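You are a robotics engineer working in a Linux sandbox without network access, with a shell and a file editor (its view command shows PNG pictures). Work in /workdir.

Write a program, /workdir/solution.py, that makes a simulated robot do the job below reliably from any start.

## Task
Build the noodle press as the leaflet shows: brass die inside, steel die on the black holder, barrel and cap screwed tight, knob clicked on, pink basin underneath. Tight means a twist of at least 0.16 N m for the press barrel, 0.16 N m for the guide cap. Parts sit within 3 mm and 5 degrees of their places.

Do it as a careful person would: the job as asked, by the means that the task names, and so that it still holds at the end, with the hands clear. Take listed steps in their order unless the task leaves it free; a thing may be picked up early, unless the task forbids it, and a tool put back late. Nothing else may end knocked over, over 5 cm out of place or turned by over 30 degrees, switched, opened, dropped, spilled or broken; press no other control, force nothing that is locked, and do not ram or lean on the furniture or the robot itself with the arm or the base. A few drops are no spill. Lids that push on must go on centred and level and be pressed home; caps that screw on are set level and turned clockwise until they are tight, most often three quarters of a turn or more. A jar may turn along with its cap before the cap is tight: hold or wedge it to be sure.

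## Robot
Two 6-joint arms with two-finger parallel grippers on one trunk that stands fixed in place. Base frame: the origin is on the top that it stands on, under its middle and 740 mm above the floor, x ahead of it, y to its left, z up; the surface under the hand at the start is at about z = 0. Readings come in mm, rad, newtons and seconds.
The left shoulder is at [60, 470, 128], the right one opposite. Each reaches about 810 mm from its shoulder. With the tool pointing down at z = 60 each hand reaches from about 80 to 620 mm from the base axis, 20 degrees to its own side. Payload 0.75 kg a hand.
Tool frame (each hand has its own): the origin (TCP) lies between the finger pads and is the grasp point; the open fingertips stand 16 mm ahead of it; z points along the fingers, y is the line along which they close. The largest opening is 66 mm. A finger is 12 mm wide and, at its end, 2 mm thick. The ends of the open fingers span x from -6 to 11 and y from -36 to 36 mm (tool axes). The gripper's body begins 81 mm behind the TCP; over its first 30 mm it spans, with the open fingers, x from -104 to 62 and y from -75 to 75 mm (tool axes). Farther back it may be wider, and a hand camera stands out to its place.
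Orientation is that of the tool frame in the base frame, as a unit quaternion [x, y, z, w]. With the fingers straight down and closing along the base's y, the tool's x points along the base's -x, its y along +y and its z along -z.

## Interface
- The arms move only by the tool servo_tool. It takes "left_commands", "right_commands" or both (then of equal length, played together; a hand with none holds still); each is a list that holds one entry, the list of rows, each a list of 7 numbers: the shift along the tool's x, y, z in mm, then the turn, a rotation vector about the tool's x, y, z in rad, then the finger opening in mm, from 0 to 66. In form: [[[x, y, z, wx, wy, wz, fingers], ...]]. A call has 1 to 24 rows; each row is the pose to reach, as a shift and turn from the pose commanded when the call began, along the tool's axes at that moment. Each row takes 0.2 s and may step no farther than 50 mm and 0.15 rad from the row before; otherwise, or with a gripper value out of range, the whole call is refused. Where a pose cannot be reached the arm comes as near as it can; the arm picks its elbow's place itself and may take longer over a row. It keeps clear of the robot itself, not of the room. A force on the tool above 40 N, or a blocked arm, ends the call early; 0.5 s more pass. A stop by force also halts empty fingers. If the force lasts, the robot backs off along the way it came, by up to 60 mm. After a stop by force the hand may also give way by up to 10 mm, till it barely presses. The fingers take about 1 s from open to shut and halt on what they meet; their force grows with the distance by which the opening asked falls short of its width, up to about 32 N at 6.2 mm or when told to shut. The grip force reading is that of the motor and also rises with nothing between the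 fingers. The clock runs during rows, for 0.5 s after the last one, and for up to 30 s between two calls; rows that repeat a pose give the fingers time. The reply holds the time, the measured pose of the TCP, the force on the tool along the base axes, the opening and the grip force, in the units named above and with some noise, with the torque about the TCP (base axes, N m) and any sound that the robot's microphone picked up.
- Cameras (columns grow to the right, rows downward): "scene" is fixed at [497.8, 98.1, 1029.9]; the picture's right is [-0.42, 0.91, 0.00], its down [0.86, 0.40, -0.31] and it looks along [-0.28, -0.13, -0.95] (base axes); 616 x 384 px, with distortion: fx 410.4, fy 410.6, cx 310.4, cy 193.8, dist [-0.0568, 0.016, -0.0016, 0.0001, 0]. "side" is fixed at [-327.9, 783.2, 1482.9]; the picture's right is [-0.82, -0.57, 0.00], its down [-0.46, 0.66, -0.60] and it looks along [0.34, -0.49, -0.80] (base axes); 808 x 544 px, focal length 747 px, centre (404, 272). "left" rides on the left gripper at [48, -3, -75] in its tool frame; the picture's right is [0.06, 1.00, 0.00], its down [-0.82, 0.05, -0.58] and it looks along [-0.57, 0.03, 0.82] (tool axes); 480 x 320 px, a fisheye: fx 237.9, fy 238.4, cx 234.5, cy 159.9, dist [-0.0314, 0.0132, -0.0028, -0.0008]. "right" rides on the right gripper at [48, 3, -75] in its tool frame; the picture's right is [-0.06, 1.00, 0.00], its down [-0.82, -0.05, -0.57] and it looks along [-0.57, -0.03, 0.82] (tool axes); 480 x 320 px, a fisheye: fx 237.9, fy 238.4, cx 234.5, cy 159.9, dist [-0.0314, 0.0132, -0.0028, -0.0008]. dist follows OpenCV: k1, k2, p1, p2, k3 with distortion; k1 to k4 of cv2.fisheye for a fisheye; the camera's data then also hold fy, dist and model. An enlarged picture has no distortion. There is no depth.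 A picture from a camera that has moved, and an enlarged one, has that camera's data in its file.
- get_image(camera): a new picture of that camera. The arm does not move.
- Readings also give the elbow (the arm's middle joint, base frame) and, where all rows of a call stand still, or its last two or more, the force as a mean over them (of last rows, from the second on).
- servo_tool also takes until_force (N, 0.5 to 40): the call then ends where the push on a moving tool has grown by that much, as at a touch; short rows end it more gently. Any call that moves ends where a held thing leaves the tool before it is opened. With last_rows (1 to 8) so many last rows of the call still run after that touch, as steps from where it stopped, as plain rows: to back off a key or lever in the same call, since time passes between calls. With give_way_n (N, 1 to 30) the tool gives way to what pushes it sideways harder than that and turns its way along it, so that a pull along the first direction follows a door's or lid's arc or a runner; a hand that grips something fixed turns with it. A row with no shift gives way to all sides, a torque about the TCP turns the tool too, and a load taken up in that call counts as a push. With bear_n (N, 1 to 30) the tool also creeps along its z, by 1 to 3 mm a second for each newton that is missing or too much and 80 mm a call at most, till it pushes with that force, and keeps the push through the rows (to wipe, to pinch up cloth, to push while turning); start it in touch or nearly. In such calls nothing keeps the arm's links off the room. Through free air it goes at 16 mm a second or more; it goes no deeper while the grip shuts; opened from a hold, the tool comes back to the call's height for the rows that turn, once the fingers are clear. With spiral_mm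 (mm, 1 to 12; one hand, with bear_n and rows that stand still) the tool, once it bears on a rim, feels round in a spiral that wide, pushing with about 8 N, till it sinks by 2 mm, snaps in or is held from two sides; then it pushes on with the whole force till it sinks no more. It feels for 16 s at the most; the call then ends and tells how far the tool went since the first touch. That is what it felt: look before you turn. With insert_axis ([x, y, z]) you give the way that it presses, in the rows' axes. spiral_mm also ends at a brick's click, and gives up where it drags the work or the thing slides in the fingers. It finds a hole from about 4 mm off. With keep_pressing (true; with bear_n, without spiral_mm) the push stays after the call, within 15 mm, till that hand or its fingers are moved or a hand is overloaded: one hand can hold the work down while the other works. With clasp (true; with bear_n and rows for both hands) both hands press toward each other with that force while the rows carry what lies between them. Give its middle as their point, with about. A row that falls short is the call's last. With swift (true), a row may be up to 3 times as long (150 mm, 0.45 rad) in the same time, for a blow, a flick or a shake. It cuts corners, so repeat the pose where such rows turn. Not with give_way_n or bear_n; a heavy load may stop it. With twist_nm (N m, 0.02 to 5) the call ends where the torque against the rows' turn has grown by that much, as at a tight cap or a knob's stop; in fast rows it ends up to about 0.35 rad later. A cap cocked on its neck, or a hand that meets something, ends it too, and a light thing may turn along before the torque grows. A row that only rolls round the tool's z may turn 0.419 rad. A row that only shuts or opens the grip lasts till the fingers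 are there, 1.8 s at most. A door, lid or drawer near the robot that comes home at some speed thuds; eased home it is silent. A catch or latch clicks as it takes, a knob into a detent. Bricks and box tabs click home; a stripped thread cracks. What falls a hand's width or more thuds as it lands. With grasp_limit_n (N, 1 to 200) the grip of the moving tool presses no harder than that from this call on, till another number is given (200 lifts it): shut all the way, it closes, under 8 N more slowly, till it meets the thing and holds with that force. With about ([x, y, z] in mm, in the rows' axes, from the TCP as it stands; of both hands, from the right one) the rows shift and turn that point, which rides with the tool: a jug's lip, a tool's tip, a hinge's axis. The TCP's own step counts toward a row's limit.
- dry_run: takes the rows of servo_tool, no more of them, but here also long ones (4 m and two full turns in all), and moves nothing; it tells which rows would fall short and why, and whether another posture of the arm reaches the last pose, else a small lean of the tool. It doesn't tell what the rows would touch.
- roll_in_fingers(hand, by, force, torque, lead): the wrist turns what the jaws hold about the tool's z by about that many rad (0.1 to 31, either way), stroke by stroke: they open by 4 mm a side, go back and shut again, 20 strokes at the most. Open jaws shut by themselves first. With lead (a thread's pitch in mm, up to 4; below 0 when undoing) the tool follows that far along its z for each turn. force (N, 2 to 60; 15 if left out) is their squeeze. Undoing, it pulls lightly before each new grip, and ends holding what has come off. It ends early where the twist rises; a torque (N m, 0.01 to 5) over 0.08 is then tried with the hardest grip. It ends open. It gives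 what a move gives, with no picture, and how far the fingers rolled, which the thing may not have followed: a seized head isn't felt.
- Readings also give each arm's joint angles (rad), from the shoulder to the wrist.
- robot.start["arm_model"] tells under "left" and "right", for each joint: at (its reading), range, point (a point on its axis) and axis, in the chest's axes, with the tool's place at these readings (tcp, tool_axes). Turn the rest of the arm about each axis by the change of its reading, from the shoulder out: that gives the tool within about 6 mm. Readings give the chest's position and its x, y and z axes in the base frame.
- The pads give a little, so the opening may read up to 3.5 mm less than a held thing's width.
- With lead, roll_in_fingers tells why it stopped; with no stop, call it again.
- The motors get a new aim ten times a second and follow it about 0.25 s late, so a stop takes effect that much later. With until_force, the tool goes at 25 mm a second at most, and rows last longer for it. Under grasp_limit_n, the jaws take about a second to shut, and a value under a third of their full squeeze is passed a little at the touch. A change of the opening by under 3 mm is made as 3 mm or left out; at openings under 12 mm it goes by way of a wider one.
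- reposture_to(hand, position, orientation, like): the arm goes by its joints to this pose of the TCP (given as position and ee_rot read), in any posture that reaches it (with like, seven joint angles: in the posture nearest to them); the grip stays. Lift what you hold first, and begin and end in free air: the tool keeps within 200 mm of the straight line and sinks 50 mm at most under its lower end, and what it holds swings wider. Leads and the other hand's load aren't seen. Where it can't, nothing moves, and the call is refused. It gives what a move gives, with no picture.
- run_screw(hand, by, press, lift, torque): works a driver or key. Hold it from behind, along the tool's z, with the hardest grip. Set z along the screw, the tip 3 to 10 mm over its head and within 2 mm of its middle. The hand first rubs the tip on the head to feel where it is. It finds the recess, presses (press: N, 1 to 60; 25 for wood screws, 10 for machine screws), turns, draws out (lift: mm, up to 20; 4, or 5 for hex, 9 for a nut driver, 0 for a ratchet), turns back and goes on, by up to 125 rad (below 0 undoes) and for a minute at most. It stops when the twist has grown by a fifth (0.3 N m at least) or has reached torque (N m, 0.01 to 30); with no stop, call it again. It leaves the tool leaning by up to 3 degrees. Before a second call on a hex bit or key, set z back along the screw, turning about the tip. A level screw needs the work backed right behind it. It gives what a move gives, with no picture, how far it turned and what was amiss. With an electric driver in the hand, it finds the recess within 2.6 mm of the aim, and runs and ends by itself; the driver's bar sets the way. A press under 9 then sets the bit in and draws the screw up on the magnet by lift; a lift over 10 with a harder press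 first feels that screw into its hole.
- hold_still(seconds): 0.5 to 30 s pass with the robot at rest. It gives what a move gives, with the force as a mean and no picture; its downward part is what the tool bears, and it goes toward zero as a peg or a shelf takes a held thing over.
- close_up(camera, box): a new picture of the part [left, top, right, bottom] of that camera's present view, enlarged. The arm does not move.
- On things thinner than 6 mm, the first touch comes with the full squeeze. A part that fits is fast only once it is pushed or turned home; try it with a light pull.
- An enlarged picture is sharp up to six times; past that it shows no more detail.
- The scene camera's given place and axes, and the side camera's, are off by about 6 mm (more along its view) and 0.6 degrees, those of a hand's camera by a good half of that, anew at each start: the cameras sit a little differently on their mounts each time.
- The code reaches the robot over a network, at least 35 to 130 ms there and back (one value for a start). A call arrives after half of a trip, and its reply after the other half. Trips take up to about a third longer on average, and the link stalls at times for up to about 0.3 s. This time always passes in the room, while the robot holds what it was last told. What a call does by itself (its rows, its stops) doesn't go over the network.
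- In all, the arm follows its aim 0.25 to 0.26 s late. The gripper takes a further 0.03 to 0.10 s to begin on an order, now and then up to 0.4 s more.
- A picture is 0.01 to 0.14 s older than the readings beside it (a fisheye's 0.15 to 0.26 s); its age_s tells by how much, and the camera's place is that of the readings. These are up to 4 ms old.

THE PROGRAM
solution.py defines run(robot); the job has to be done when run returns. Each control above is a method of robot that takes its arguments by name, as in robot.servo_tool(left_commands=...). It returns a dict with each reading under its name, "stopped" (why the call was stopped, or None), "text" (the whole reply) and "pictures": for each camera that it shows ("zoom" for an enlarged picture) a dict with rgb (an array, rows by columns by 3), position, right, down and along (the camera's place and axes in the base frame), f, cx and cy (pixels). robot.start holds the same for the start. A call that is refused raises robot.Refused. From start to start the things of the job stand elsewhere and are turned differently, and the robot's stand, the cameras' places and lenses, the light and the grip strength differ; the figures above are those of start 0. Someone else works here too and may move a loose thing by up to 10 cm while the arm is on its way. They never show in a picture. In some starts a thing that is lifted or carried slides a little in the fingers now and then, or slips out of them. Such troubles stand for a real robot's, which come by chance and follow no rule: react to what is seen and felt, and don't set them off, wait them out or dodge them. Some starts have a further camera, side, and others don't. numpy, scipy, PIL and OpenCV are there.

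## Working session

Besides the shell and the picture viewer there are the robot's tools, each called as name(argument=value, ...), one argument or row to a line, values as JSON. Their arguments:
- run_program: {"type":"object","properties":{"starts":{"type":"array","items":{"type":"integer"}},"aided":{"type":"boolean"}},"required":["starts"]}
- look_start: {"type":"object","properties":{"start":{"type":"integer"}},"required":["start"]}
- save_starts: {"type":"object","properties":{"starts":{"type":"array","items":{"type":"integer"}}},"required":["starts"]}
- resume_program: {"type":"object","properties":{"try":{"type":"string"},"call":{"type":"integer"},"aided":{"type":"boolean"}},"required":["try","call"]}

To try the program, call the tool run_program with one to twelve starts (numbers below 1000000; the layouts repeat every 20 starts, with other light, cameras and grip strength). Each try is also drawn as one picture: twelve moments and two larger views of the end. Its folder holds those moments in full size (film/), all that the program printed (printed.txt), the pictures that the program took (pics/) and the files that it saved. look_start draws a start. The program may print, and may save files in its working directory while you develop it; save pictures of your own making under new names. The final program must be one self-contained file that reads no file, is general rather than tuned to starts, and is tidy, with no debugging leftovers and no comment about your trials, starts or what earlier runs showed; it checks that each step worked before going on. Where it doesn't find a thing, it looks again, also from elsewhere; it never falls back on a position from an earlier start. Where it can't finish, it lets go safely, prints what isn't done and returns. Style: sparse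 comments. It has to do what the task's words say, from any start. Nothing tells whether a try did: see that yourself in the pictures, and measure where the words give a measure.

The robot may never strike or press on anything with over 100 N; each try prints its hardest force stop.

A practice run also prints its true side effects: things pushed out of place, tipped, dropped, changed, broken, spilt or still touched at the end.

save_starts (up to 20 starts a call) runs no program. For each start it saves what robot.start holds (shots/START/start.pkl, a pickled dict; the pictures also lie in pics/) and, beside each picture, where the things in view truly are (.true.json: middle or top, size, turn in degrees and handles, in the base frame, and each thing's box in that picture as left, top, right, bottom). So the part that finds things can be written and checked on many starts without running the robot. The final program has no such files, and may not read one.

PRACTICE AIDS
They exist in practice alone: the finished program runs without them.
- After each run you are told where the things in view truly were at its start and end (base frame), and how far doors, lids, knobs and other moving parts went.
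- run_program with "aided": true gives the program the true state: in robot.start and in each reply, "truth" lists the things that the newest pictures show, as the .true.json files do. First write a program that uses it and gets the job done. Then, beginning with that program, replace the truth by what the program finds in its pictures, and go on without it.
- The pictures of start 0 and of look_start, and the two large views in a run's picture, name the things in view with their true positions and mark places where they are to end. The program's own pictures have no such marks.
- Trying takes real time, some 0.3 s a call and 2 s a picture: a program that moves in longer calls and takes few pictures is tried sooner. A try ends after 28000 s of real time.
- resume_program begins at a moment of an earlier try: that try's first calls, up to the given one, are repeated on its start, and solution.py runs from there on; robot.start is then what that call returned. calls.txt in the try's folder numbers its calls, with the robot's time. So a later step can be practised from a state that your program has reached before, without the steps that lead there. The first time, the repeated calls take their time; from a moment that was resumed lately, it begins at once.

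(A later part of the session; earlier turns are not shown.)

```bash
cd /workdir && cat src/c_parts.py src/c_models.py dev/hooks.py dev/p3.py
```

```text
# ---------------------------------------------------------------- parts

class Part:
    """A turned part: z runs along its axis from the middle of its foot.

    pieces: convex profiles with their creases. patch: height, inner and outer radius of its colour.
    tilts: how it may rest on the table. across: its width at the height hold, where the tool's
    point pad takes it, leaning by steepest at most when setting it on. seat: its foot in the stand's frame. gates: heights over the seat where
    it has to pass a tight place. play, slack: how far aside and how high it may seem when seated."""
    holes, hole, tone, tight, fast = (), 0, ANY, None, True
    play, slack = 4.0, 2.5
    best_lean, steepest, lean_cost = 10, 45, 1 / 30

    def __init__(self):
        self.profile = np.vstack([profile for profile, _ in self.pieces])
        self.radius, self.height = self.profile.max(0)
        self.middle, self.size = self.height / 2 * Z, max(1.2 * self.radius, 0.6 * self.height)
        self.opening, self.anchor = min(66, self.across + 24), self.middle
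        self.pose, self.last, self.mounted, self.turns = None, None, False, 0.0

    @property
    def done(self):
        return self.mounted and self.fast

    def fills(self, width):
        return -5 < width - self.across < 4

    def outline(self, eye):
        return np.vstack([lathe(profile, eye, creases, self.tone) for profile, creases in self.pieces])

    def marks(self, eye):
        return [ring(p + self.height * Z, self.hole, -BRIGHT, int(6 + 3 * self.hole)) for p in self.holes if eye[2] > self.height]

    def edges(self, eye):
        return np.vstack([self.outline(eye), *self.marks(eye)])

    def solids(self, T):
        return [turned_solid(T, profile) for profile, _ in self.pieces]

    def balls(self, n=12):
        """Small balls (x, y, z, radius) along the part's rims."""
        return np.array([[*(r - 2) * heading(a)[:2], np.clip(z, 2, self.height - 2), 2] for profile, _ in self.pieces
                         for r, z in (profile[0], max(profile), profile[-1]) for a in np.arange(n) * 2 * np.pi / n])

    def exposed(self, view, T, others):
        """How much of the part a view shows."""
        P = carry(T, self.outline(carry(inv(T), view.eye))[::3, :3])
        return (view.inside(view.project(P)) & ~hidden([*others, *view.fingers], P, view.eye, -2)).mean()

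    def lowest(self, T):
        return T[2, 3] + (self.profile[:, 1] * T[2, 2] - self.profile[:, 0] * np.sin(tilt(T))).min()

    def resting(self, place, degrees, yaw=0.0):
        """The pose on the table with its middle over a place."""
        T = frame(place, rot(yaw * Z) @ rot(degrees * DEG * Y)) @ frame(-self.middle)
        return shifted(T, -self.lowest(T) * Z)

    def rested(self, T):
        """The pose without the tilt that the camera's errors give it."""
        off = min((tilt(T) - degrees * DEG for degrees in self.tilts), key=abs)
        return turned(T, off * unit(np.cross(T[:3, 2], Z)), carry(T, self.hold * Z)) if abs(off) < 0.06 else T

    def sits(self, T):
        """Whether a pose, taken from its seat, is that of a seated part."""
        x, y, z = carry(T, self.hold * Z)
        return np.hypot(x, y) < self.play and -7 < z - self.hold < self.slack and tilt(T) < 4 * DEG

    def locate(self, view, T, spread, reach, others, axes=np.eye(3), prior=None):
        prior = T if prior is None else prior
        plain = Outline(self) if len(self.holes) > 1 else self
        T = slide(view, plain, T, others, reach)[0] if reach else T
        T = fit([view], plain, T, spread, [5, 3, 1.7], others, axes, prior).pose
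        if len(self.holes) > 1:
            E = np.vstack(self.marks(T[2, 2] * 500 * Z))
            rims = np.array([E[:, :3] + d * E[:, 6:9] for d in (-0.5, 0.5)])
            turns = [frame(R=rot(a * Z)) for a in np.arange(0, 60, 2) * DEG]
            turn = max(turns, key=lambda U: np.diff(view.sample(view.project(carry(T @ U, rims)))[..., 0].mean(1)))
            T = T @ turn
            prior = prior @ frame(R=rot(rotvec(inv(prior) @ T) * Z))
        return fit([view], self, T, spread, [1.7, 1, 0.6], others, axes, prior)

    def grasp(self, lean, height=None):
        """The tool's pose in the part's frame."""
        R = attitude(0, lean * DEG)
        return frame(((height or self.hold) + 3 * abs(np.sin(lean * DEG))) * Z - R @ self.pad, R)

    def grasps(self):
        """Grasps to set it on with, and how much each is to be avoided: leaning far forward, the camera loses the stand."""
        leans = range(-self.steepest, self.steepest + 1, 5)
        return [(self.grasp(lean), self.lean_cost * abs(lean - self.best_lean) + (lean > 45)) for lean in leans]

    def other_grasps(self):
        """Grasps to move it or turn it over with, by the fingers' lowest corners."""
        turns = [(attitude(0, lean * DEG), lean) for lean in range(-175, 181, 5)]
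        return [(frame(self.shifting[abs(lean) > 90] * Z - R @ (self.pad + 3 * np.sin(2 * lean * DEG) * X), R), 0.3 * (lean < 0)) for R, lean in turns]

    def ways_in(self):
        """Places of the foot, from the seat, that lead to it."""
        return [[(self.gates[0] + 15) * Z, 0 * Z]]


class Outline:
    def __init__(self, part):
        self.edges, self.solids, self.middle = part.outline, part.solids, part.middle


def circle_of(n, r, start=0.0):
    return [r * heading(start + 2 * np.pi * i / n) for i in range(n)]


class Die(Part):
    pieces = ([(20.2, 15), (21, 14.2), (21, 4.6)], ()), ([(13.9, 4.6), (13.9, 1.2), (12.5, 0)], ())
    patch, tilts, mass = (12, 15, 27), (0, 180, 90), 0.1
    across, hold, shifting, pad, gates = 42, 9, (9.5, 8), np.array([4, 0, 14.0]), (5,)

    def marks(self, eye):
        return super().marks(eye) if eye[2] > 0 else [ring(p, self.hole, -BRIGHT, int(6 + 3 * self.hole)) for p in self.holes]


class BrassDie(Die):
    name, colour, tone = "brass die", "brass", WARM
    holes, hole = [0 * X, *circle_of(6, 5.5), *circle_of(12, 11, 15 * DEG)], 1.07
    seat = NECK - 5 * Z


class SteelDie(Die):
    name, colour = "steel die", "steel"
    holes, hole = [0 * X, *circle_of(6, 9.1)], 2.6
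    seat = HOLDER - 5 * Z


class Barrel(Part):
    name, colour = "barrel", "steel"
    pieces = ([(24.7, 85), (24.7, 18.8)], (0,)), ([(24.7, 18.8), (28.6, 16.9), (28.6, 0)], (0, 1, 2))
    patch, tilts, mass = (32, 18, 55), (93, 0, 180), 0.3
    across, hold, shifting, pad = 50, 50, (45, 40), np.array([2, 0, 4.0])
    best_lean, steepest, lean_cost = 40, 110, 1 / 150
    seat, gates, play, slack = 92 * Z, (11,), 5, 4
    tight, turning, fast = 85.7, 60, False

    def marks(self, eye):
        return [ring(85 * Z, 22.8)] if eye[2] > 85 else [ring(0 * Z, 22)] if eye[2] < 0 else []


class Plunger(Part):
    name, colour = "plunger", "steel"
    pieces = (([(3.6, 125), (5, 123.4), (5, 109)], ()), ([(6, 109), (6, 14.5)], (0,)),
              ([(20.8, 14.5), (21.3, 14), (21.3, 0.5), (20.8, 0)], ()))
    patch, tilts, mass = (11, 15, 30), (0, 98), 0.2
    across, hold, shifting, pad = 12, 90, (42, 42), np.array([2, 0, 5.0])
    best_lean, steepest, lean_cost = 10, 100, 1 / 60
    seat, gates, play, slack = 103 * Z, (68,), 6, 12

    def __init__(self):
        super().__init__()
        self.anchor = 7 * Z


class Cap(Part):
    name, colour, tone = "cap", "brass", WARM
    pieces = ([(27.9, 21), (29, 18), (29, 2), (28.5, 0)], ()),
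    holes, hole = [0 * X], 6.95
    patch, tilts, mass = (16, 23, 36), (0, 180, 90), 0.15
    across, hold, shifting, pad = 57, 10, (11, 10), np.array([3, 0, 10.0])
    best_lean = 20
    seat, gates, slack = 163 * Z, (65, 8), 3
    tight, turning, fast = 157, 12, False

    def marks(self, eye):
        return super().marks(eye) if eye[2] > 0 else [ring(0 * Z, 25)]


class Knob(Part):
    name, colour = "knob", "walnut"
    pieces = (([(14.2, 36), (19.7, 34.5), (22.1, 32.6), (23, 30.3), (23, 21.8), (21.6, 19.3), (13, 14)], ()),
              ([(13, 14), (13, 0)], ()))
    patch, tilts, mass = (27, 17, 32), (0, 180, 90, 65), 0.03
    across, hold, shifting, pad = 46, 26, (26, 24), np.array([3, 0, 8.0])
    best_lean = 20
    seat, gates, play, slack, fast = 212 * Z, (16,), 4.5, 5, False


class Basin(Part):
    name, colour = "basin", "pink"
    pieces = ([(70, 46.5), (63.5, 25.4), (48.5, 0.5)], (0,)),
    patch, tilts, mass = (35, 55, 80), (0,), 0.06
    across, hold, pad = 3, 35, np.array([3, 0, 5.0])
    seat, gates, play = 4 * Z, (3,), 2.2

    def grasps(self):
        """The fingers straddle the wall."""
        turns = [(rot(-17 * DEG * X) @ attitude(yaw, lean * DEG), lean) for yaw in (0, np.pi) for lean in range(-30, 41, 10)]
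        return [(frame((0, 65, self.hold) - R @ self.pad, R), abs(lean) / 40) for R, lean in turns]

    other_grasps = grasps

    def ways_in(self):
        low = np.array([-16, 0, 10])
        return [[low + 110 * heading(a) + 85 * Z, low + 110 * heading(a), low, 0 * Z] for a in (95 * DEG, 135 * DEG, 180 * DEG)]
# ---------------------------------------------------------------- models

ORIGIN = np.eye(4)
NECK, HOLDER, PITCH = np.array([0, 0, 93.0]), np.array([35, -108, 18.0]), 2.0


class Stand:
    """The origin lies on the table, under the neck. Parts that are screwed tight count as its own."""
    middle = np.array([10, -20, 40.0])

    def __init__(self):
        self.fixed = []

    def edges(self, eye):
        parts = []
        for (x0, x1, y0, y1), tone in (((-99.8, 119.7, -139.6, 84.8), -RED - WARM), ((-65, -45, -130, -70), BRIGHT)):
            for a, b, out in (((x0, y0), (x0, y1), -X), ((x1, y0), (x1, y1), X), ((x0, y0), (x1, y0), -Y), ((x0, y1), (x1, y1), Y)):
                E = line((*a, 4), (*b, 4), out, tone, 8)
                parts.append(E if tone is BRIGHT else E[~facing(E, eye)])
        disc = lathe([(36.7, 84), (36.7, 75.7)], eye, tone=RED, step=3.5)
        neck = ring((0, 0, 93), 20.9, -RED, 40)
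        parts += [disc[disc[:, 0] < 24], neck[~facing(neck, eye)],
                  lathe([(20.7, 18), (20.7, 4)], eye, tone=-BRIGHT, centre=HOLDER * [1, 1, 0], step=4)]
        arm = [line((105.2, -33.5, 84), (105.2, 33.5, 84), X, RED)]
        for s in (1, -1):
            arm += [line((82, 33.5 * s, 84), (30, 22 * s, 84), (-0.2, s, 0), RED, 5), line((82, 33.5 * s, 84), (105, 33.5 * s, 84), s * Y, RED, 5)]
        for part in self.fixed:
            parts.append(part.edges(eye - part.tight * Z)[::2] + np.eye(12)[2] * part.tight)
        return np.vstack(parts + [E[~facing(E, eye)] for E in arm])

    def solids(self, T):
        return [box(T, (-100, -140, 0), (120, 85, 4)), box(T, (79, -34, 0), (105.3, 34, 84)),
                convex(T, [((0, 0, 84), Z), ((0, 0, 75.7), -Z), ((0, 0, 0), -X), ((82, 0, 0), X),
                           ((30, 22, 0), (-0.223, 1, 0)), ((30, -22, 0), (-0.223, -1, 0))]),
                cylinder(T, 36.7, 75.7, 84), cylinder(T, 21, 84, 93), cylinder(T @ frame(HOLDER), 20.8, -14, 0),
                cylinder(T @ frame((42, 47.5, 0)), 4.5, 0, 19), cylinder(T @ frame((42, -47.5, 0)), 4.5, 0, 19),
                *(solid for part in self.fixed for solid in part.solids(T @ frame(part.tight * Z)))]

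    def keep_free(self, T):
        """The room in which the basin is brought in."""
        return box(T, (-110, -150, 0), (130, 150, 200))


class Leaflet:
    """The origin lies on the table, under its middle. It faces -x and stands before a wall."""
    middle = np.array([-60, 0, 50.0])

    def edges(self, eye):
        return np.vstack([line((-94, -210, 1), (-94, 210, 1), -X, -WARM, 10),
                          *(line((-94, 210 * s, 2), (-10, 210 * s, 146), s * Y, -WARM, 6) for s in (1, -1))])

    def solids(self, T, half=214):
        return [convex(T, [((-99, 0, 0), (-265, 0, 152)), ((100, 0, 0), (265, 0, 30)), ((0, 0, 270), Z), ((0, half, 0), Y), ((0, -half, 0), -Y)]),
                convex(frame(T[:3, 3]), [((100, 0, 0), -X)])]


class Fingers:
    """In the tool's frame."""
    middle = np.zeros(3)

    def __init__(self, width):
        self.half = width / 2

    def edges(self, eye):
        lines = (((0, 0, 16), (8, 0, 16), Z), ((-2.05, 0.26, 14), (-23.33, 6.2, -45), -X), ((8.86, 3, 14), (15.7, 17.9, -20), X))
        return np.vstack([line((a + self.half * Y) * [1, s, 1], (b + self.half * Y) * [1, s, 1], out, -BRIGHT, 1.2)
                          for a, b, out in lines for s in (1, -1)])

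    def solids(self, T):
        return []

    def shape(self, T):
        return [box(T, (-110, -80, -150), (30, 80, -62)),
                *(convex(T, [((0, 0, 16.5), Z), ((0, 0, -85), -Z), ((-1.7, 0, 16), (-1, 0, 0.36)), ((10, 0, 16), (1, 0, 0.2)),
                             ((0, s * self.half, 16), (0, -s, -0.08)), ((0, s * (self.half + 2.5), 16), (0, s, 0.46))]) for s in (1, -1))]


def robot_solids():
    return [cylinder(ORIGIN, 48, -5, 115), cylinder(ORIGIN, 24, 0, 1000),
            *(cylinder(frame((60, y, 0)), r, -5, z) for y in (470, -470) for r, z in ((100, 20), (62, 165))),
            *(box(frame((60, y, 0)), (-185, -45, -5), (0, 45, 75)) for y in (470, -470))]


def table(P):
    return P[..., 2]

import pickle, time
np.set_printoptions(suppress=True, linewidth=200, precision=2)
NAMES = dict(zip(("basin", "steel die", "brass die", "barrel", "plunger", "cap", "knob"), ("noodle basin", "coarse die", "fine die", "press barrel", "press plunger", "guide cap", "wooden knob")))
DEV = {}
def dev_overlay(view, model, T, others=()):
    E = visible_edges(view, model, T, others); im = view.rgb.copy()
    if len(E):
        sc = view.scale(carry(T, model.middle)); P, uv, n, off, f = seek_edges(view, E, T, max(2, .8 * sc))
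        for u, g, ok in zip(uv, off, f): cv2.circle(im, tuple(int(round(x * 8)) for x in u), 8, (0, 255, 0) if ((ok > 0) & (abs(g) < max(.9, .3 * sc))).any() else (0, 80, 255), -1, cv2.LINE_AA, 3)
    return im[::-1, ::-1] if view.tool is not None else im
def note(*a, show=None):
    n = len(DEV["robot"].log) - 1
    if "log" not in DEV: DEV["log"] = open("log.txt", "w"); DEV["k"] = 0
    txt = " ".join(f"{x:.2f}" if isinstance(x, (float, np.floating)) else str(x) for x in a)
    if show is not None:
        v, m, T, o = show
        DEV.setdefault("fits", []).append(dict(n=n, kind=a[0], name=getattr(m, "name", "stand"), pic={k: x for k, x in v.pic.items() if k != "rgb"}, T=v.T, tool=v.tool, width=getattr(v.camera, "width", 0), pose=T, args=a[1:], held=getattr(getattr(v.camera, "held", None), "name", None), fixed=[p.name for p in getattr(m, "fixed", [])]))
        DEV["k"] += 1; cv2.imwrite(f"o{DEV['k']:04d}.jpg", dev_overlay(*show)[..., ::-1], [1, 80]); txt += f" #{DEV['k']}"
    print(n, txt, file=DEV["log"], flush=True)
def said(r): return " / ".join(l for l in r["text"].split("\n") if not l.startswith(("t:", "left_", "right_", "chest", "left joints", "right joints", "stops so far")))[:300]
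def truth(*names):
    for t in DEV["robot"].get_image(camera="scene").get("truth", []):
        if any(n in t["name"] for n in names): note("TRUTH", {k: v for k, v in t.items() if k not in ("size", "box")})
class Recorder:
    def __init__(s, robot):
        s.robot, s.start, s.Refused = robot, robot.start, robot.Refused
        s.log = [("start", {}, s.strip(robot.start))]
    def strip(s, r): return {**r, "pictures": {k: {a: b for a, b in p.items() if a != "rgb"} for k, p in r.get("pictures", {}).items()}}
    def __getattr__(s, name):
        def call(**kw):
            try: r = getattr(s.robot, name)(**kw)
            except s.Refused as e:
                s.log.append((name, kw, str(e))); raise
            s.log.append((name, kw, s.strip(r)))
            if name == "servo_tool" and said(r).strip(" /"): note("  >>", r["stopped"], said(r))
            return r
        return call
_run = run
def run(robot):
    r = DEV["robot"] = Recorder(robot); t = time.process_time()
    try: _run(r)
    except Exception as e:
        import traceback
        print("CRASH", repr(e)[:300], [f"{f.name}:{f.lineno}" for f in traceback.extract_tb(e.__traceback__)][-5:])
    finally:
        note("END cpu", time.process_time() - t)
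        pickle.dump(r.log, open("calls.pkl", "wb")); pickle.dump(DEV.get("fits"), open("fits.pkl", "wb"))
# offline: can a part be fetched from random fallen poses?  p3.py part n [seed]
from p1 import *
def stub(j):
    steps=[]
    def pick(arm,part,G):
        tool=j.takes(arm,part,part.pose,G)[0]
        steps.append(f"{part.name[:5]}:{arm.side[0]}{np.sign(-G[2,0])*(180-tilt(G)/DEG):.0f}(w{np.sign(-tool[2,0])*(180-tilt(tool)/DEG):.0f})"); arm.held,arm.holding,part.pose=part,inv(G),None
    def put(arm,rests):
        T=rests[0]; arm.held.pose=T; arm.held=None; steps.append(f"->{T[0,3]:.0f},{T[1,3]:.0f},t{tilt(T)/DEG:.0f}")
    j.pick,j.put_down=pick,put; return steps
def case(a):
    n,k,place,deg,yaw=a; j=make(n); t=time.time()
    for arm in j.arms: arm.errors[0]=np.sign(arm.shoulder[1])*1.5*DEG
    for p in j.parts[:k]:
        p.pose=j.stand@frame(p.seat); p.mounted=True
        if p.tight: p.pose=j.stand@frame(p.tight*Z); j.model.fixed.append(p)
    p=j.parts[k]
    if place is not None: p.pose=j.grounded(p,p.resting(place,deg,yaw))
    if distance([*j.fixtures(p)[1:],*j.loose(p)],carry(p.pose,p.balls(24)[:,:3])).min()<1: return None
    steps=stub(j); c=carry(p.pose,p.middle)
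    try: j.fetch(p); ok='ok  '
    except Trouble: ok='FAIL'
    return f"{ok} L{n} {p.name} rel({c[0]-NK[n][0]:.0f},{c[1]-NK[n][1]:.0f}) abs({c[0]:.0f},{c[1]:.0f}) t{deg} y{yaw/DEG:.0f} {' '.join(steps)} {time.time()-t:.0f}s"
if __name__=='__main__':
    k,N=int(sys.argv[1]),int(sys.argv[2]); r=np.random.default_rng(int(sys.argv[3]) if len(sys.argv)>3 else 0); A=[]
    if N==0: A=[(7,k,None,0,0)]
    for i in range(N):
        n=int(r.integers(20)); p=make(n).parts[k]; s=1 if k in (0,3) else -1
        A.append((n,k,np.array([NK[n][0]+r.uniform(-170,150),NK[n][1]+s*r.uniform(-60,300),0]),p.tilts[r.integers(len(p.tilts))],r.uniform(0,6.28)))
    with Pool(2) as P:
        for x in P.imap(case,A):
            if x: print(x,flush=True)
```

```bash
cd /workdir && cat src/d_arm.py src/a_geom.py
```

```text
# ---------------------------------------------------------------- arms

DOWN, TIP = np.diag([-1.0, 1, -1]), np.array([4, 0, 16.0])
LOW = np.array([-0.95, -1.75, 0.5, -2.95, 0.25, -2.95])
HIGH = np.array([1.315, 1.18, 3.0, 2.95, 2.15, 2.95])
# Each joint's dead band (rad): unloaded, and for each N m that it bears; its sag under the arm and under a load.
FRICTION, BINDING = np.array([4.7, 2.6, 3.5, 3.2, 2.6, 5.6]) / 1000, np.array([0, 1.12, 1.12, 1, 1, 0]) / 1000
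SAG, GIVE = np.array([0, 2.3, 2.1, 6, 6, 0]) / 1000, np.array([0, 6, 6, 20, 20, 20]) / 1000


def attitude(yaw, lean=0.0, side=0.0):
    """Fingers down, leaning toward the heading yaw; the camera looks that way too."""
    return rot(yaw * Z) @ rot(-lean * Y) @ rot(side * X) @ DOWN


def spin(axis, a):
    return Rotation.from_rotvec(np.multiply.outer(np.ravel(a), axis)).as_matrix().reshape(np.shape(a) + (3, 3))


def forward(q):
    """The tool's poses and the elbow's places, from the shoulder."""
    upper = spin(Z, q[..., 0]) @ spin(Y, q[..., 1])
    fore = upper @ spin(Y, q[..., 2])
    elbow = upper @ [59.55, 0, 300]
    T = np.tile(np.eye(4), q.shape[:-1] + (1, 1))
    T[..., :3, :3] = fore @ spin(Z, q[..., 3]) @ spin(Y, q[..., 4]) @ spin(Z, q[..., 5])
    T[..., :3, 3] = elbow + 300 * fore[..., 2] + 199.7 * T[..., :3, 2]
    return T, elbow


def backward(T):
    """The joint angles; out of reach the elbow comes out straight."""
    x, y, z = np.moveaxis(T[..., :3, 3] - 199.7 * T[..., :3, 2], -1, 0)
    upper, kink = np.hypot(59.55, 300), np.arctan2(59.55, 300)
    bend = np.arccos(np.clip((x * x + y * y + z * z - upper ** 2 - 300 ** 2) / (600 * upper), -1, 1))
    waist = np.arctan2(y, x)
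    shoulder = np.arctan2(np.hypot(x, y), z) - np.arctan2(300 * np.sin(bend), upper + 300 * np.cos(bend)) - kink
    M = np.swapaxes(spin(Z, waist) @ spin(Y, shoulder + bend + kink), -1, -2) @ T[..., :3, :3]
    return np.stack([waist, shoulder, bend + kink, np.arctan2(M[..., 1, 2], M[..., 0, 2]),
                     np.arccos(np.clip(M[..., 2, 2], -1, 1)), np.arctan2(M[..., 2, 1], -M[..., 2, 0])], -1)


def between(A, B, n):
    d, w = B[:3, 3] - A[:3, 3], rotvec(B @ inv(A))
    return np.array([frame(A[:3, 3] + k * d, rot(k * w) @ A[:3, :3]) for k in np.arange(1, n + 1) / n])


def gap(A, B):
    return np.linalg.norm(B[:3, 3] - A[:3, 3]), np.linalg.norm(rotvec(B @ inv(A)))


def hand_balls(width):
    """Balls (x, y, z, radius) that cover the hand."""
    balls = []
    for z in (16, 8, 0, -10, -22, -36, -50, -64):
        k = 16 - z
        balls += [(x, s * (width / 2 + y), z, 1 + k / 14) for s in (1, -1) for x in (-1.2 - 0.36 * k, 4, 9.6 + 0.2 * k) for y in (0.1 * k, 2 + 0.44 * k)]
    balls += [(x, y, z, 20) for x in (-18, 18) for y in np.linspace(-62, 62, 6) for z in (-92, -112)]
    balls += [(x, y, z, 20) for x in (-50, -76, -102) for y in (-15, 15) for z in (-110, -135)]
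    balls += [(52, 0, -79, 18), (45, 0, -105, 22)] + [(0, 0, z, 42) for z in (-140, -170, -200)]
    return np.array(balls)


class Arm:
    """Poses and joint angles are the true ones, as the camera has calibrated them, unless named motor."""

    def __init__(self, robot, side):
        self.robot, self.side = robot, side
        self.shoulder = np.array([60, 470 if side == "left" else -470, 128.0])
        self.errors, self.trim, self.sightings, self.base_doubt = np.zeros(21), np.eye(4), [], 15
        self.read(robot.start)
        self.aim, self.opening, self.held, self.holding = self.motor_pose, 66.0, None, None
        self.usual = self.motor
        self.park = backward(frame((240, -0.04 * self.shoulder[1], 172), DOWN))
        self.bias, self.adrift = np.zeros(6), True
        camera = camera_frame(robot.start["pictures"][side])
        self.given_mount = frame((48, -2.9 * np.sign(self.shoulder[1]), -74.6), (inv(self.motor_pose) @ camera)[:3, :3])
        self.camera_shift = (camera - self.motor_pose @ self.given_mount)[:3, 3]
        self.before = None
        self.mount, self.knows_fingers, self.heard_snap = self.given_mount, False, False

    def read(self, reply):
        self.reply, self.width = reply, reply[self.side + "_gripper_width"]
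        self.motor_pose = frame(reply[self.side + "_position"], Rotation.from_quat(reply[self.side + "_ee_rot"]).as_matrix())
        self.motor = backward(shifted(self.motor_pose, -self.shoulder))

    def corrected(self, motor, errors):
        return motor + errors[:6] + errors[6:12] * (motor - self.usual)

    def motor_for(self, q):
        return (q - self.errors[:6] + self.errors[6:12] * self.usual) / (1 + self.errors[6:12])

    def room(self, q):
        """How far a posture keeps from the joints' limits."""
        motor = self.motor_for(q) * [-np.sign(self.shoulder[1]), 1, 1, 1, 1, 1]
        return np.minimum(motor - LOW, HIGH - motor).min(-1)

    def base(self):
        return self.trim @ frame(self.shoulder + self.errors[12:15])

    def flange(self):
        return frame(self.errors[15:18], rot(self.errors[18:]))

    def pose_at(self, q):
        return self.base() @ forward(q)[0] @ self.flange()

    def joints_for(self, T):
        return backward(inv(self.base()) @ T @ inv(self.flange()))

    @property
    def joints(self):
        return self.corrected(self.motor, self.errors)

    @property
    def pose(self):
        return self.pose_at(self.joints)

    @property
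    def foot(self):
        """Where the held part's foot is."""
        return carry(self.pose, self.holding[:3, 3])

    @property
    def twist(self):
        """The torque with which the hand turns clockwise, seen from above."""
        return self.reply[self.side + "_moment"][2]

    @property
    def parked(self):
        return np.abs(self.joints - self.park).max() < 0.15

    def bearing(self, P):
        return np.arctan2(*(P - self.shoulder)[1::-1])

    def solid(self):
        T, elbow = forward(self.joints)
        wrist = carry(T, -199.7 * Z)
        centres = carry(self.base(), np.vstack([np.linspace(0 * Z, elbow, 6), np.linspace(elbow, wrist, 7), np.linspace(wrist, T[:3, 3], 4)]))
        radii = np.r_[np.full(13, 60), 70, 125, 100, 50]
        return lambda P: (np.linalg.norm(P[..., None, :] - centres, axis=-1) - radii).min(-1)

    # --- seeing

    def view(self, pic):
        motor = backward(shifted(camera_frame(pic) @ inv(self.given_mount), -self.shoulder - self.camera_shift))
        tool = self.pose_at(self.corrected(motor, self.errors))
        view = View(pic, tool @ self.mount, tool, Fingers(self.width).shape(tool))
        view.camera = self
        self.motor = view.motor = motor
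        return view

    def look(self):
        return self.view(self.robot.get_image(camera=self.side)["pictures"][self.side])

    def zoom(self, view, P, radius):
        return self.view(close_up(self.robot, self.side, view, P, np.clip(radius * view.scale(P), 40, 158) * np.ones(2)))

    def find_fingers(self, pic):
        """Measures where the camera sits on the hand."""
        view, fingers = View(pic, self.given_mount), Fingers(self.width)
        T = slide(view, fingers, ORIGIN, (), 8)[0]
        T, share, _ = fit([view], fingers, T, [4, 4, 5, 0.004, 0.004, 0.004], [6, 5, 3, 2, 1, 0.5], prior=ORIGIN)
        note("fingers", self.side, share, T[:3, 3])
        if share > 0.8:
            self.mount, self.knows_fingers = inv(T) @ self.given_mount, True

    def calibrate(self, view, seen, stand):
        """Fits the arm's errors to all views of the stand so far; what is left of the last is trimmed off."""
        doubt = np.linalg.inv(seen.information + np.diag(np.repeat([30, 0.1], 3) ** -2.0))
        weight = np.linalg.cholesky(np.linalg.inv(doubt + np.diag(np.repeat([0.4, 0.002], 3) ** 2))).T
        self.sightings.append((view.motor, inv(seen.pose) @ view.T, weight))
        left = self.refit(stand)
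        local = np.diag(np.repeat([2, 0.003], 3) ** 2)
        x = -local @ np.linalg.solve(local + doubt, left)
        self.trim = shifted(turned(ORIGIN, x[3:], carry(stand, Stand.middle)), x[:3])

    def refit(self, stand):
        motors, cameras, weights = map(np.array, zip(*self.sightings))
        cameras = stand @ cameras
        spread = np.repeat([0.04, 0.008, self.base_doubt, 0.8, 0.004], [6, 6, 3, 3, 3])
        spread[14] = 1.5

        def misses(x):
            e = x * spread
            T = frame(self.shoulder + e[12:15]) @ forward(self.corrected(motors, e))[0] @ frame(e[15:18], rot(e[18:])) @ self.mount
            turn = Rotation.from_matrix(T[:, :3, :3] @ np.swapaxes(cameras[:, :3, :3], 1, 2)).as_rotvec()
            return np.hstack([(T - cameras)[:, :3, 3] + np.cross(turn, carry(stand, Stand.middle) - cameras[:, :3, 3]), turn])

        def misfit(x):
            return np.r_[(weights @ misses(x)[..., None]).ravel(), x]

        x = self.errors / spread
        for step in range(4):
            r = misfit(x)
            J = np.stack([(misfit(x + 1e-4 * e) - r) / 1e-4 for e in np.eye(len(x))], 1)
            w = 1 / (1 + (r / 4) ** 2) if step and len(motors) > 4 else np.ones(len(r))
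            x = x - np.linalg.solve((J.T * w) @ J, (J.T * w) @ r)
        self.errors, self.trim = x * spread, np.eye(4)
        return misses(x)[-1]

    # --- moving

    def band(self, motor):
        """The middle and the half-width of the commands that leave the joints at rest."""
        T, elbow = forward(motor[..., None, :] + np.eye(7, 6) * 1e-4)
        own = elbow[..., 2] + 1.5 * T[..., 2, 3] - 210 * T[..., 2, 2]
        load = self.held.mass * (T[..., 2, :] @ self.holding @ np.r_[self.held.middle, 1]) if self.held else 0 * own
        own, load = (98.1 * (height[..., 6:] - height[..., :6]) for height in (own, load))
        return motor + self.bias - SAG * own - GIVE * load, FRICTION + BINDING * np.abs(own + load)

    def motor_poses(self, motor):
        return frame(self.shoulder) @ forward(np.array(motor))[0]

    def rezero(self):
        """Sets the commanded pose outright: rows are relative to it, and it isn't told."""
        aim = self.motor_poses(self.band(self.motor)[0])
        try:
            self.read(self.robot.reposture_to(hand=self.side, position=aim[:3, 3].tolist(), like=self.reply[self.side + "_joint angles"],
                                              orientation=Rotation.from_matrix(aim[:3, :3]).as_quat().tolist()))
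        except self.robot.Refused:
            return
        self.aim, self.adrift = self.motor_pose if self.reply["stopped"] else aim, False

    def send(self, aims, opening=None, **options):
        """Plays motor poses as rows. Returns why the call was stopped, or None."""
        self.opening = self.opening if opening is None else float(opening)
        far, angle = gap(self.aim, aims[0])
        aims = [*between(self.aim, aims[0], int(max(far / 45, angle / 0.14)) + 1), *aims[1:]][:24]
        rows = [[*map(float, D[:3, 3]), *map(float, rotvec(D)), self.opening] for D in inv(self.aim) @ np.array(aims)]
        before = self.motor_pose
        try:
            self.read(self.robot.servo_tool(**{self.side + "_commands": [rows]}, **options))
        except self.robot.Refused as refusal:
            raise Trouble(f"a move was refused: {refusal}") from refusal
        text = self.reply["text"]
        stopped = self.reply["stopped"] or ("out of reach" if "out of reach" in text else None)
        self.heard_snap |= "snap" in text or "click" in text
        if stopped:
            self.aim, self.adrift = self.motor_pose, True
        elif "bear_n" in options:
            self.aim, self.adrift = shifted(self.aim, (self.motor_pose - before)[:3, 3]), True
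        else:
            self.aim = aims[-1]
        if self.held and self.opening == 0 and ("left the tool" in text or self.width < self.held.across - 7):
            part, self.held = self.held, None
            part.last = carry(self.pose @ self.holding, part.middle)
            raise Trouble(f"the {part.name} slipped out of the fingers")
        return stopped

    def follow(self, path, rest=True, **options):
        """Follows joint angles row by row, leading each joint by its friction."""
        if self.adrift:
            self.rezero()
        motors = self.motor_for(np.array(path))
        middles, halves = self.band(motors)
        push, pushes = np.zeros(6), []
        for step in np.diff([self.motor, *motors], axis=0):
            push = np.clip(push + step / 0.0015, -1, 1)
            pushes.append(push)
        aims = list(middles + halves * pushes)
        aims = list(self.motor_poses(aims + [aims[-1], aims[-1], middles[-1]] if rest else aims))
        while aims:
            stopped = self.send(aims[:22], **options)
            if stopped:
                return stopped
            aims = aims[22:]

    def paced(self, corners, step=30):
        """Rows along straight lines in joint space, with a soft start and end."""
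        dense = np.vstack([np.linspace(a, b, 40) for a, b in zip(corners, corners[1:])])
        T = forward(dense)[0]
        turn = Rotation.from_matrix(T[1:, :3, :3] @ np.swapaxes(T[:-1, :3, :3], 1, 2)).magnitude()
        cost = np.max([np.linalg.norm(np.diff(T[:, :3, 3], axis=0), axis=1) / step, turn / 0.105,
                       np.abs(np.diff(dense, axis=0)).max(1) / 0.14], axis=0)
        s = np.r_[0, np.cumsum(cost + 1e-9)]
        n = int(s[-1]) + 3
        speed = np.minimum(1, np.minimum(np.arange(n) + 1, n - np.arange(n)) / 2.5)
        at = np.cumsum(speed) / speed.sum() * s[-1]
        return np.stack([np.interp(at, s, column) for column in dense.T], 1)

    def straight(self, T, step=12, **options):
        far, angle = gap(self.pose, T)
        path = self.joints_for(between(self.pose, T, int(max(far / step, angle / 0.07)) + 1))
        if self.room(path).min() < -0.12 or np.abs(np.diff([self.joints, *path], axis=0)).max() > 0.6:
            raise Trouble(f"the {self.side} arm can't reach that far")
        return self.follow(path, **options)

    def move(self, T, step=12):
        stopped = self.straight(T, step)
        if stopped:
            raise Trouble(f"the {self.side} arm was stopped: {stopped}")

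    def bear(self, force, rows, **options):
        """Creeps down till the hand pushes with a force."""
        return self.send([self.aim] * rows, bear_n=force, insert_axis=[*map(float, -self.pose[2, :3])], **options)

    def settle(self, T, point, across, height, tries=8):
        """Steps up to a pose till a point of the tool's frame is in its place. The wrist takes the last steps."""
        for _ in range(tries):
            miss, angle = carry(T, point) - carry(self.pose, point), gap(self.pose, T)[1]
            aside = np.hypot(*miss[:2])
            if aside < across and abs(miss[2]) < height and angle < 0.025:
                break
            if aside < 2.2 and abs(miss[2]) < height and angle < 0.016:
                J = ((self.pose_at(self.joints + 1e-4 * np.eye(6)[3:5]) - self.pose) @ np.r_[point, 1])[:, :2] / 1e-4
                step = np.linalg.solve(J @ J.T + 900 * np.eye(2), J @ miss[:2])
                goal = self.joints + np.r_[0, 0, 0, step, 0]
                stopped = self.follow([goal])
            else:
                goal = self.joints_for(T)
                stopped = self.straight(T)
            self.bias = np.clip(self.bias + 0.4 * (goal - self.joints), -0.006, 0.006)
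            if stopped:
                raise Trouble(f"the {self.side} arm was stopped: {stopped}")

    def grip(self, opening, **options):
        self.send([self.aim] * 2, opening, **options)

    def clearances(self, q, solids, balls):
        """How far each of the hand's balls, and eight along the forearm, stay from the solids at each posture."""
        T, elbow = forward(q)
        P = balls[:, :3] @ np.swapaxes(T[..., :3, :3], -1, -2) + T[..., None, :3, 3]
        k = np.linspace(0, 1, 9)[1:, None]
        wrist = T[..., :3, 3] - 199.7 * T[..., :3, 2]
        P = np.concatenate([P, elbow[..., None, :] * k + wrist[..., None, :] * (1 - k)], -2)
        return distance(solids, carry(self.base(), P)) - np.r_[balls[:, 3], np.full(8, 42)]

    def clearance(self, q, solids):
        balls = hand_balls(max(self.width, self.opening))
        if self.held:
            load = self.held.balls()
            balls = np.vstack([balls, np.c_[carry(self.holding, load[:, :3]), load[:, 3]]])
        return self.clearances(q, solids, balls).min(-1)

    def raised(self, q, height):
        T = shifted(self.pose_at(q), height * Z)
        wrist = carry(T, -199.7 * Z) - self.shoulder
        inward = max(0, np.hypot(*wrist[:2]) - np.sqrt(max(590 ** 2 - wrist[2] ** 2, 0)))
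        return self.joints_for(shifted(T, -inward * unit(wrist * [1, 1, 0])))

    def route(self, goal, solids):
        """The shortest way by joints, lifted at either end as need be, that keeps well clear."""
        start, ways = self.joints, []
        for a, b in [(0, 0), *((a, b) for a in (0, 50, 120, 200, 300) for b in (0, 50, 120, 200, 300) if a or b)]:
            corners = [start, self.raised(start, a), self.raised(goal, b), goal]
            if self.room(np.array(corners[1:3])).min() > min(self.room(start), 0) - 0.02:
                ways.append(self.paced(corners))
        ends = self.clearance(np.array([start, goal]), solids)
        best = None
        for way in sorted(ways, key=len):
            P = self.pose_at(np.array([start, *way]))[:, :3, 3]
            wanted = np.minimum(25, np.minimum(ends[0] + 0.3 * np.linalg.norm(P - P[0], axis=1), ends[1] + 0.3 * np.linalg.norm(P - P[-1], axis=1)))
            lack = (wanted[1:] - self.clearance(way, solids)).max()
            if best is None or lack < best[0]:
                best = lack, way
            if lack < 2:
                break
        if best is None or best[0] > 14:
            raise Trouble(f"the {self.side} arm has no clear way")
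        return best[1]

    def go(self, goal, solids):
        way = self.route(goal, solids)
        self.trim, self.bias = np.eye(4), np.zeros(6)
        stopped = self.follow(way)
        if stopped:
            raise Trouble(f"the {self.side} arm was stopped: {stopped}")

    def retreat(self, solids):
        """Draws the empty hand back by the way that gains the most room."""
        inward = unit((self.shoulder - self.pose[:3, 3]) * [1, 1, 0])
        shifts = [far * unit(lift * Z + draw * inward - self.pose[:3, 2]) for far in (25, 50) for lift in (0, 1) for draw in (0, 0.4, 1)]
        ways = [self.joints_for(between(self.pose, shifted(self.pose, d), 5)) for d in shifts]
        ways = [way for way in ways if self.room(way).min() > min(0, self.room(self.joints)) - 0.02]
        if ways:
            self.follow(max(ways, key=lambda way: np.minimum(self.clearance(way, solids), 25).sum()))

    def viewpoints(self, P, far, solids, leans=(0, 0.25, 0.5), sides=(0,)):
        """Clear postures from which the camera sees a point, just below the fingertips."""
        R = np.array([attitude(self.bearing(P) + a, b, c) for a in np.arange(-2.4, 2.5, 0.3) for b in leans for c in sides])
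        T = np.tile(np.eye(4), (len(R), 1, 1))
        T[:, :3, :3], T[:, :3, 3] = R, P - R @ (self.mount[:3, 3] + far * np.array([-0.33, 0, 0.944]))
        q = self.joints_for(T)
        q = q[self.room(q) > 0.03]
        return q[self.clearance(q, solids) > 20] if len(q) else q
"""Builds the rice noodle press: basin, two dies, barrel, plunger, cap and knob. Units: mm, rad, N."""
from contextlib import suppress
from itertools import chain
from typing import NamedTuple

import cv2
import numpy as np
from scipy.ndimage import gaussian_filter1d
from scipy.spatial.transform import Rotation

X, Y, Z = np.eye(3)
DEG = np.pi / 180


class Trouble(Exception):
    """A step did not go as planned."""


# ---------------------------------------------------------------- geometry

def unit(v):
    return v / (np.linalg.norm(v, axis=-1, keepdims=True) + 1e-12)


def rot(v):
    return cv2.Rodrigues(np.asarray(v, float))[0]


def rotvec(R):
    return Rotation.from_matrix(R[:3, :3]).as_rotvec()


def frame(p=(0, 0, 0), R=np.eye(3)):
    T = np.eye(4)
    T[:3, :3], T[:3, 3] = R, p
    return T


def inv(T):
    return frame(-T[:3, :3].T @ T[:3, 3], T[:3, :3].T)


def carry(T, P):
    return np.asarray(P, float) @ T[:3, :3].T + T[:3, 3]


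def shifted(T, d):
    return frame(d) @ T


def turned(T, w, about):
    R = rot(w)
    return frame(about - R @ about, R) @ T


def swing(a, b):
    """The shortest rotation vector from direction a to direction b."""
    n = np.cross(a, b)
    return unit(n) * np.arctan2(np.linalg.norm(n), np.dot(a, b))


def tilt(T):
    return np.arccos(np.clip(T[2, 2], -1, 1))


def wrap(a):
    return (a + np.pi) % (2 * np.pi) - np.pi


def heading(a):
    return np.array([np.cos(a), np.sin(a), 0])


# Solids are functions that give the signed distance of points.

def cylinder(T, r, z0, z1):
    Ti = inv(T)

    def distance(P):
        Q = carry(Ti, P)
        a = np.hypot(Q[..., 0], Q[..., 1]) - r
        b = np.maximum(z0 - Q[..., 2], Q[..., 2] - z1)
        return np.hypot(np.maximum(a, 0), np.maximum(b, 0)) + np.minimum(np.maximum(a, b), 0)
    return distance


def turned_solid(T, profile):
    """A convex profile, (r, z) from top to bottom, turned about z."""
    Ti, profile = inv(T), np.array(profile, float)
    normals = unit(np.diff(profile, axis=0)[:, ::-1] * [-1, 1])
    offsets = (normals * profile[:-1]).sum(1)

    def distance(P):
        Q = carry(Ti, P)
        r, z = np.hypot(Q[..., 0], Q[..., 1]), Q[..., 2]
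        return np.max([profile[-1, 1] - z, z - profile[0, 1], *(a * r + b * z - c for (a, b), c in zip(normals, offsets))], axis=0)
    return distance


def box(T, low, high):
    Ti, low, high = inv(T), np.array(low), np.array(high)

    def distance(P):
        Q = carry(Ti, P)
        d = np.moveaxis(np.maximum(low - Q, Q - high), -1, 0).copy()
        return np.sqrt((np.maximum(d, 0) ** 2).sum(0)) + np.minimum(d.max(0), 0)
    return distance


def convex(T, faces):
    """Faces are pairs of a point and an outward normal."""
    Ti = inv(T)
    N = unit(np.array([n for _, n in faces], float))
    D = (N * np.array([p for p, _ in faces])).sum(1)
    N, D = N @ Ti[:3, :3], D - N @ Ti[:3, 3]
    return lambda P: np.max([P @ n - d for n, d in zip(N, D)], axis=0)


def distance(solids, P):
    d = np.full(np.shape(P)[:-1], 1e3)
    for solid in solids:
        d = np.minimum(d, solid(P))
    return d


def hidden(solids, P, eye, margin):
    if not len(P):
        return np.zeros(0, bool)
    middle, width = P.mean(0), np.linalg.norm(P - P.mean(0), axis=1).max() + 12
    ray = np.linspace(middle, eye, int(np.linalg.norm(eye - middle) / 20) + 2)
    solids = [solid for solid in solids if solid(ray).min() < width]
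    way = eye - P
    steps = np.minimum(1.5 + 400 * np.linspace(0, 1, 56) ** 1.8, np.linalg.norm(way, axis=1, keepdims=True) - 15)
    return distance(solids, P[:, None] + unit(way)[:, None] * steps[..., None]).min(1) < margin
```

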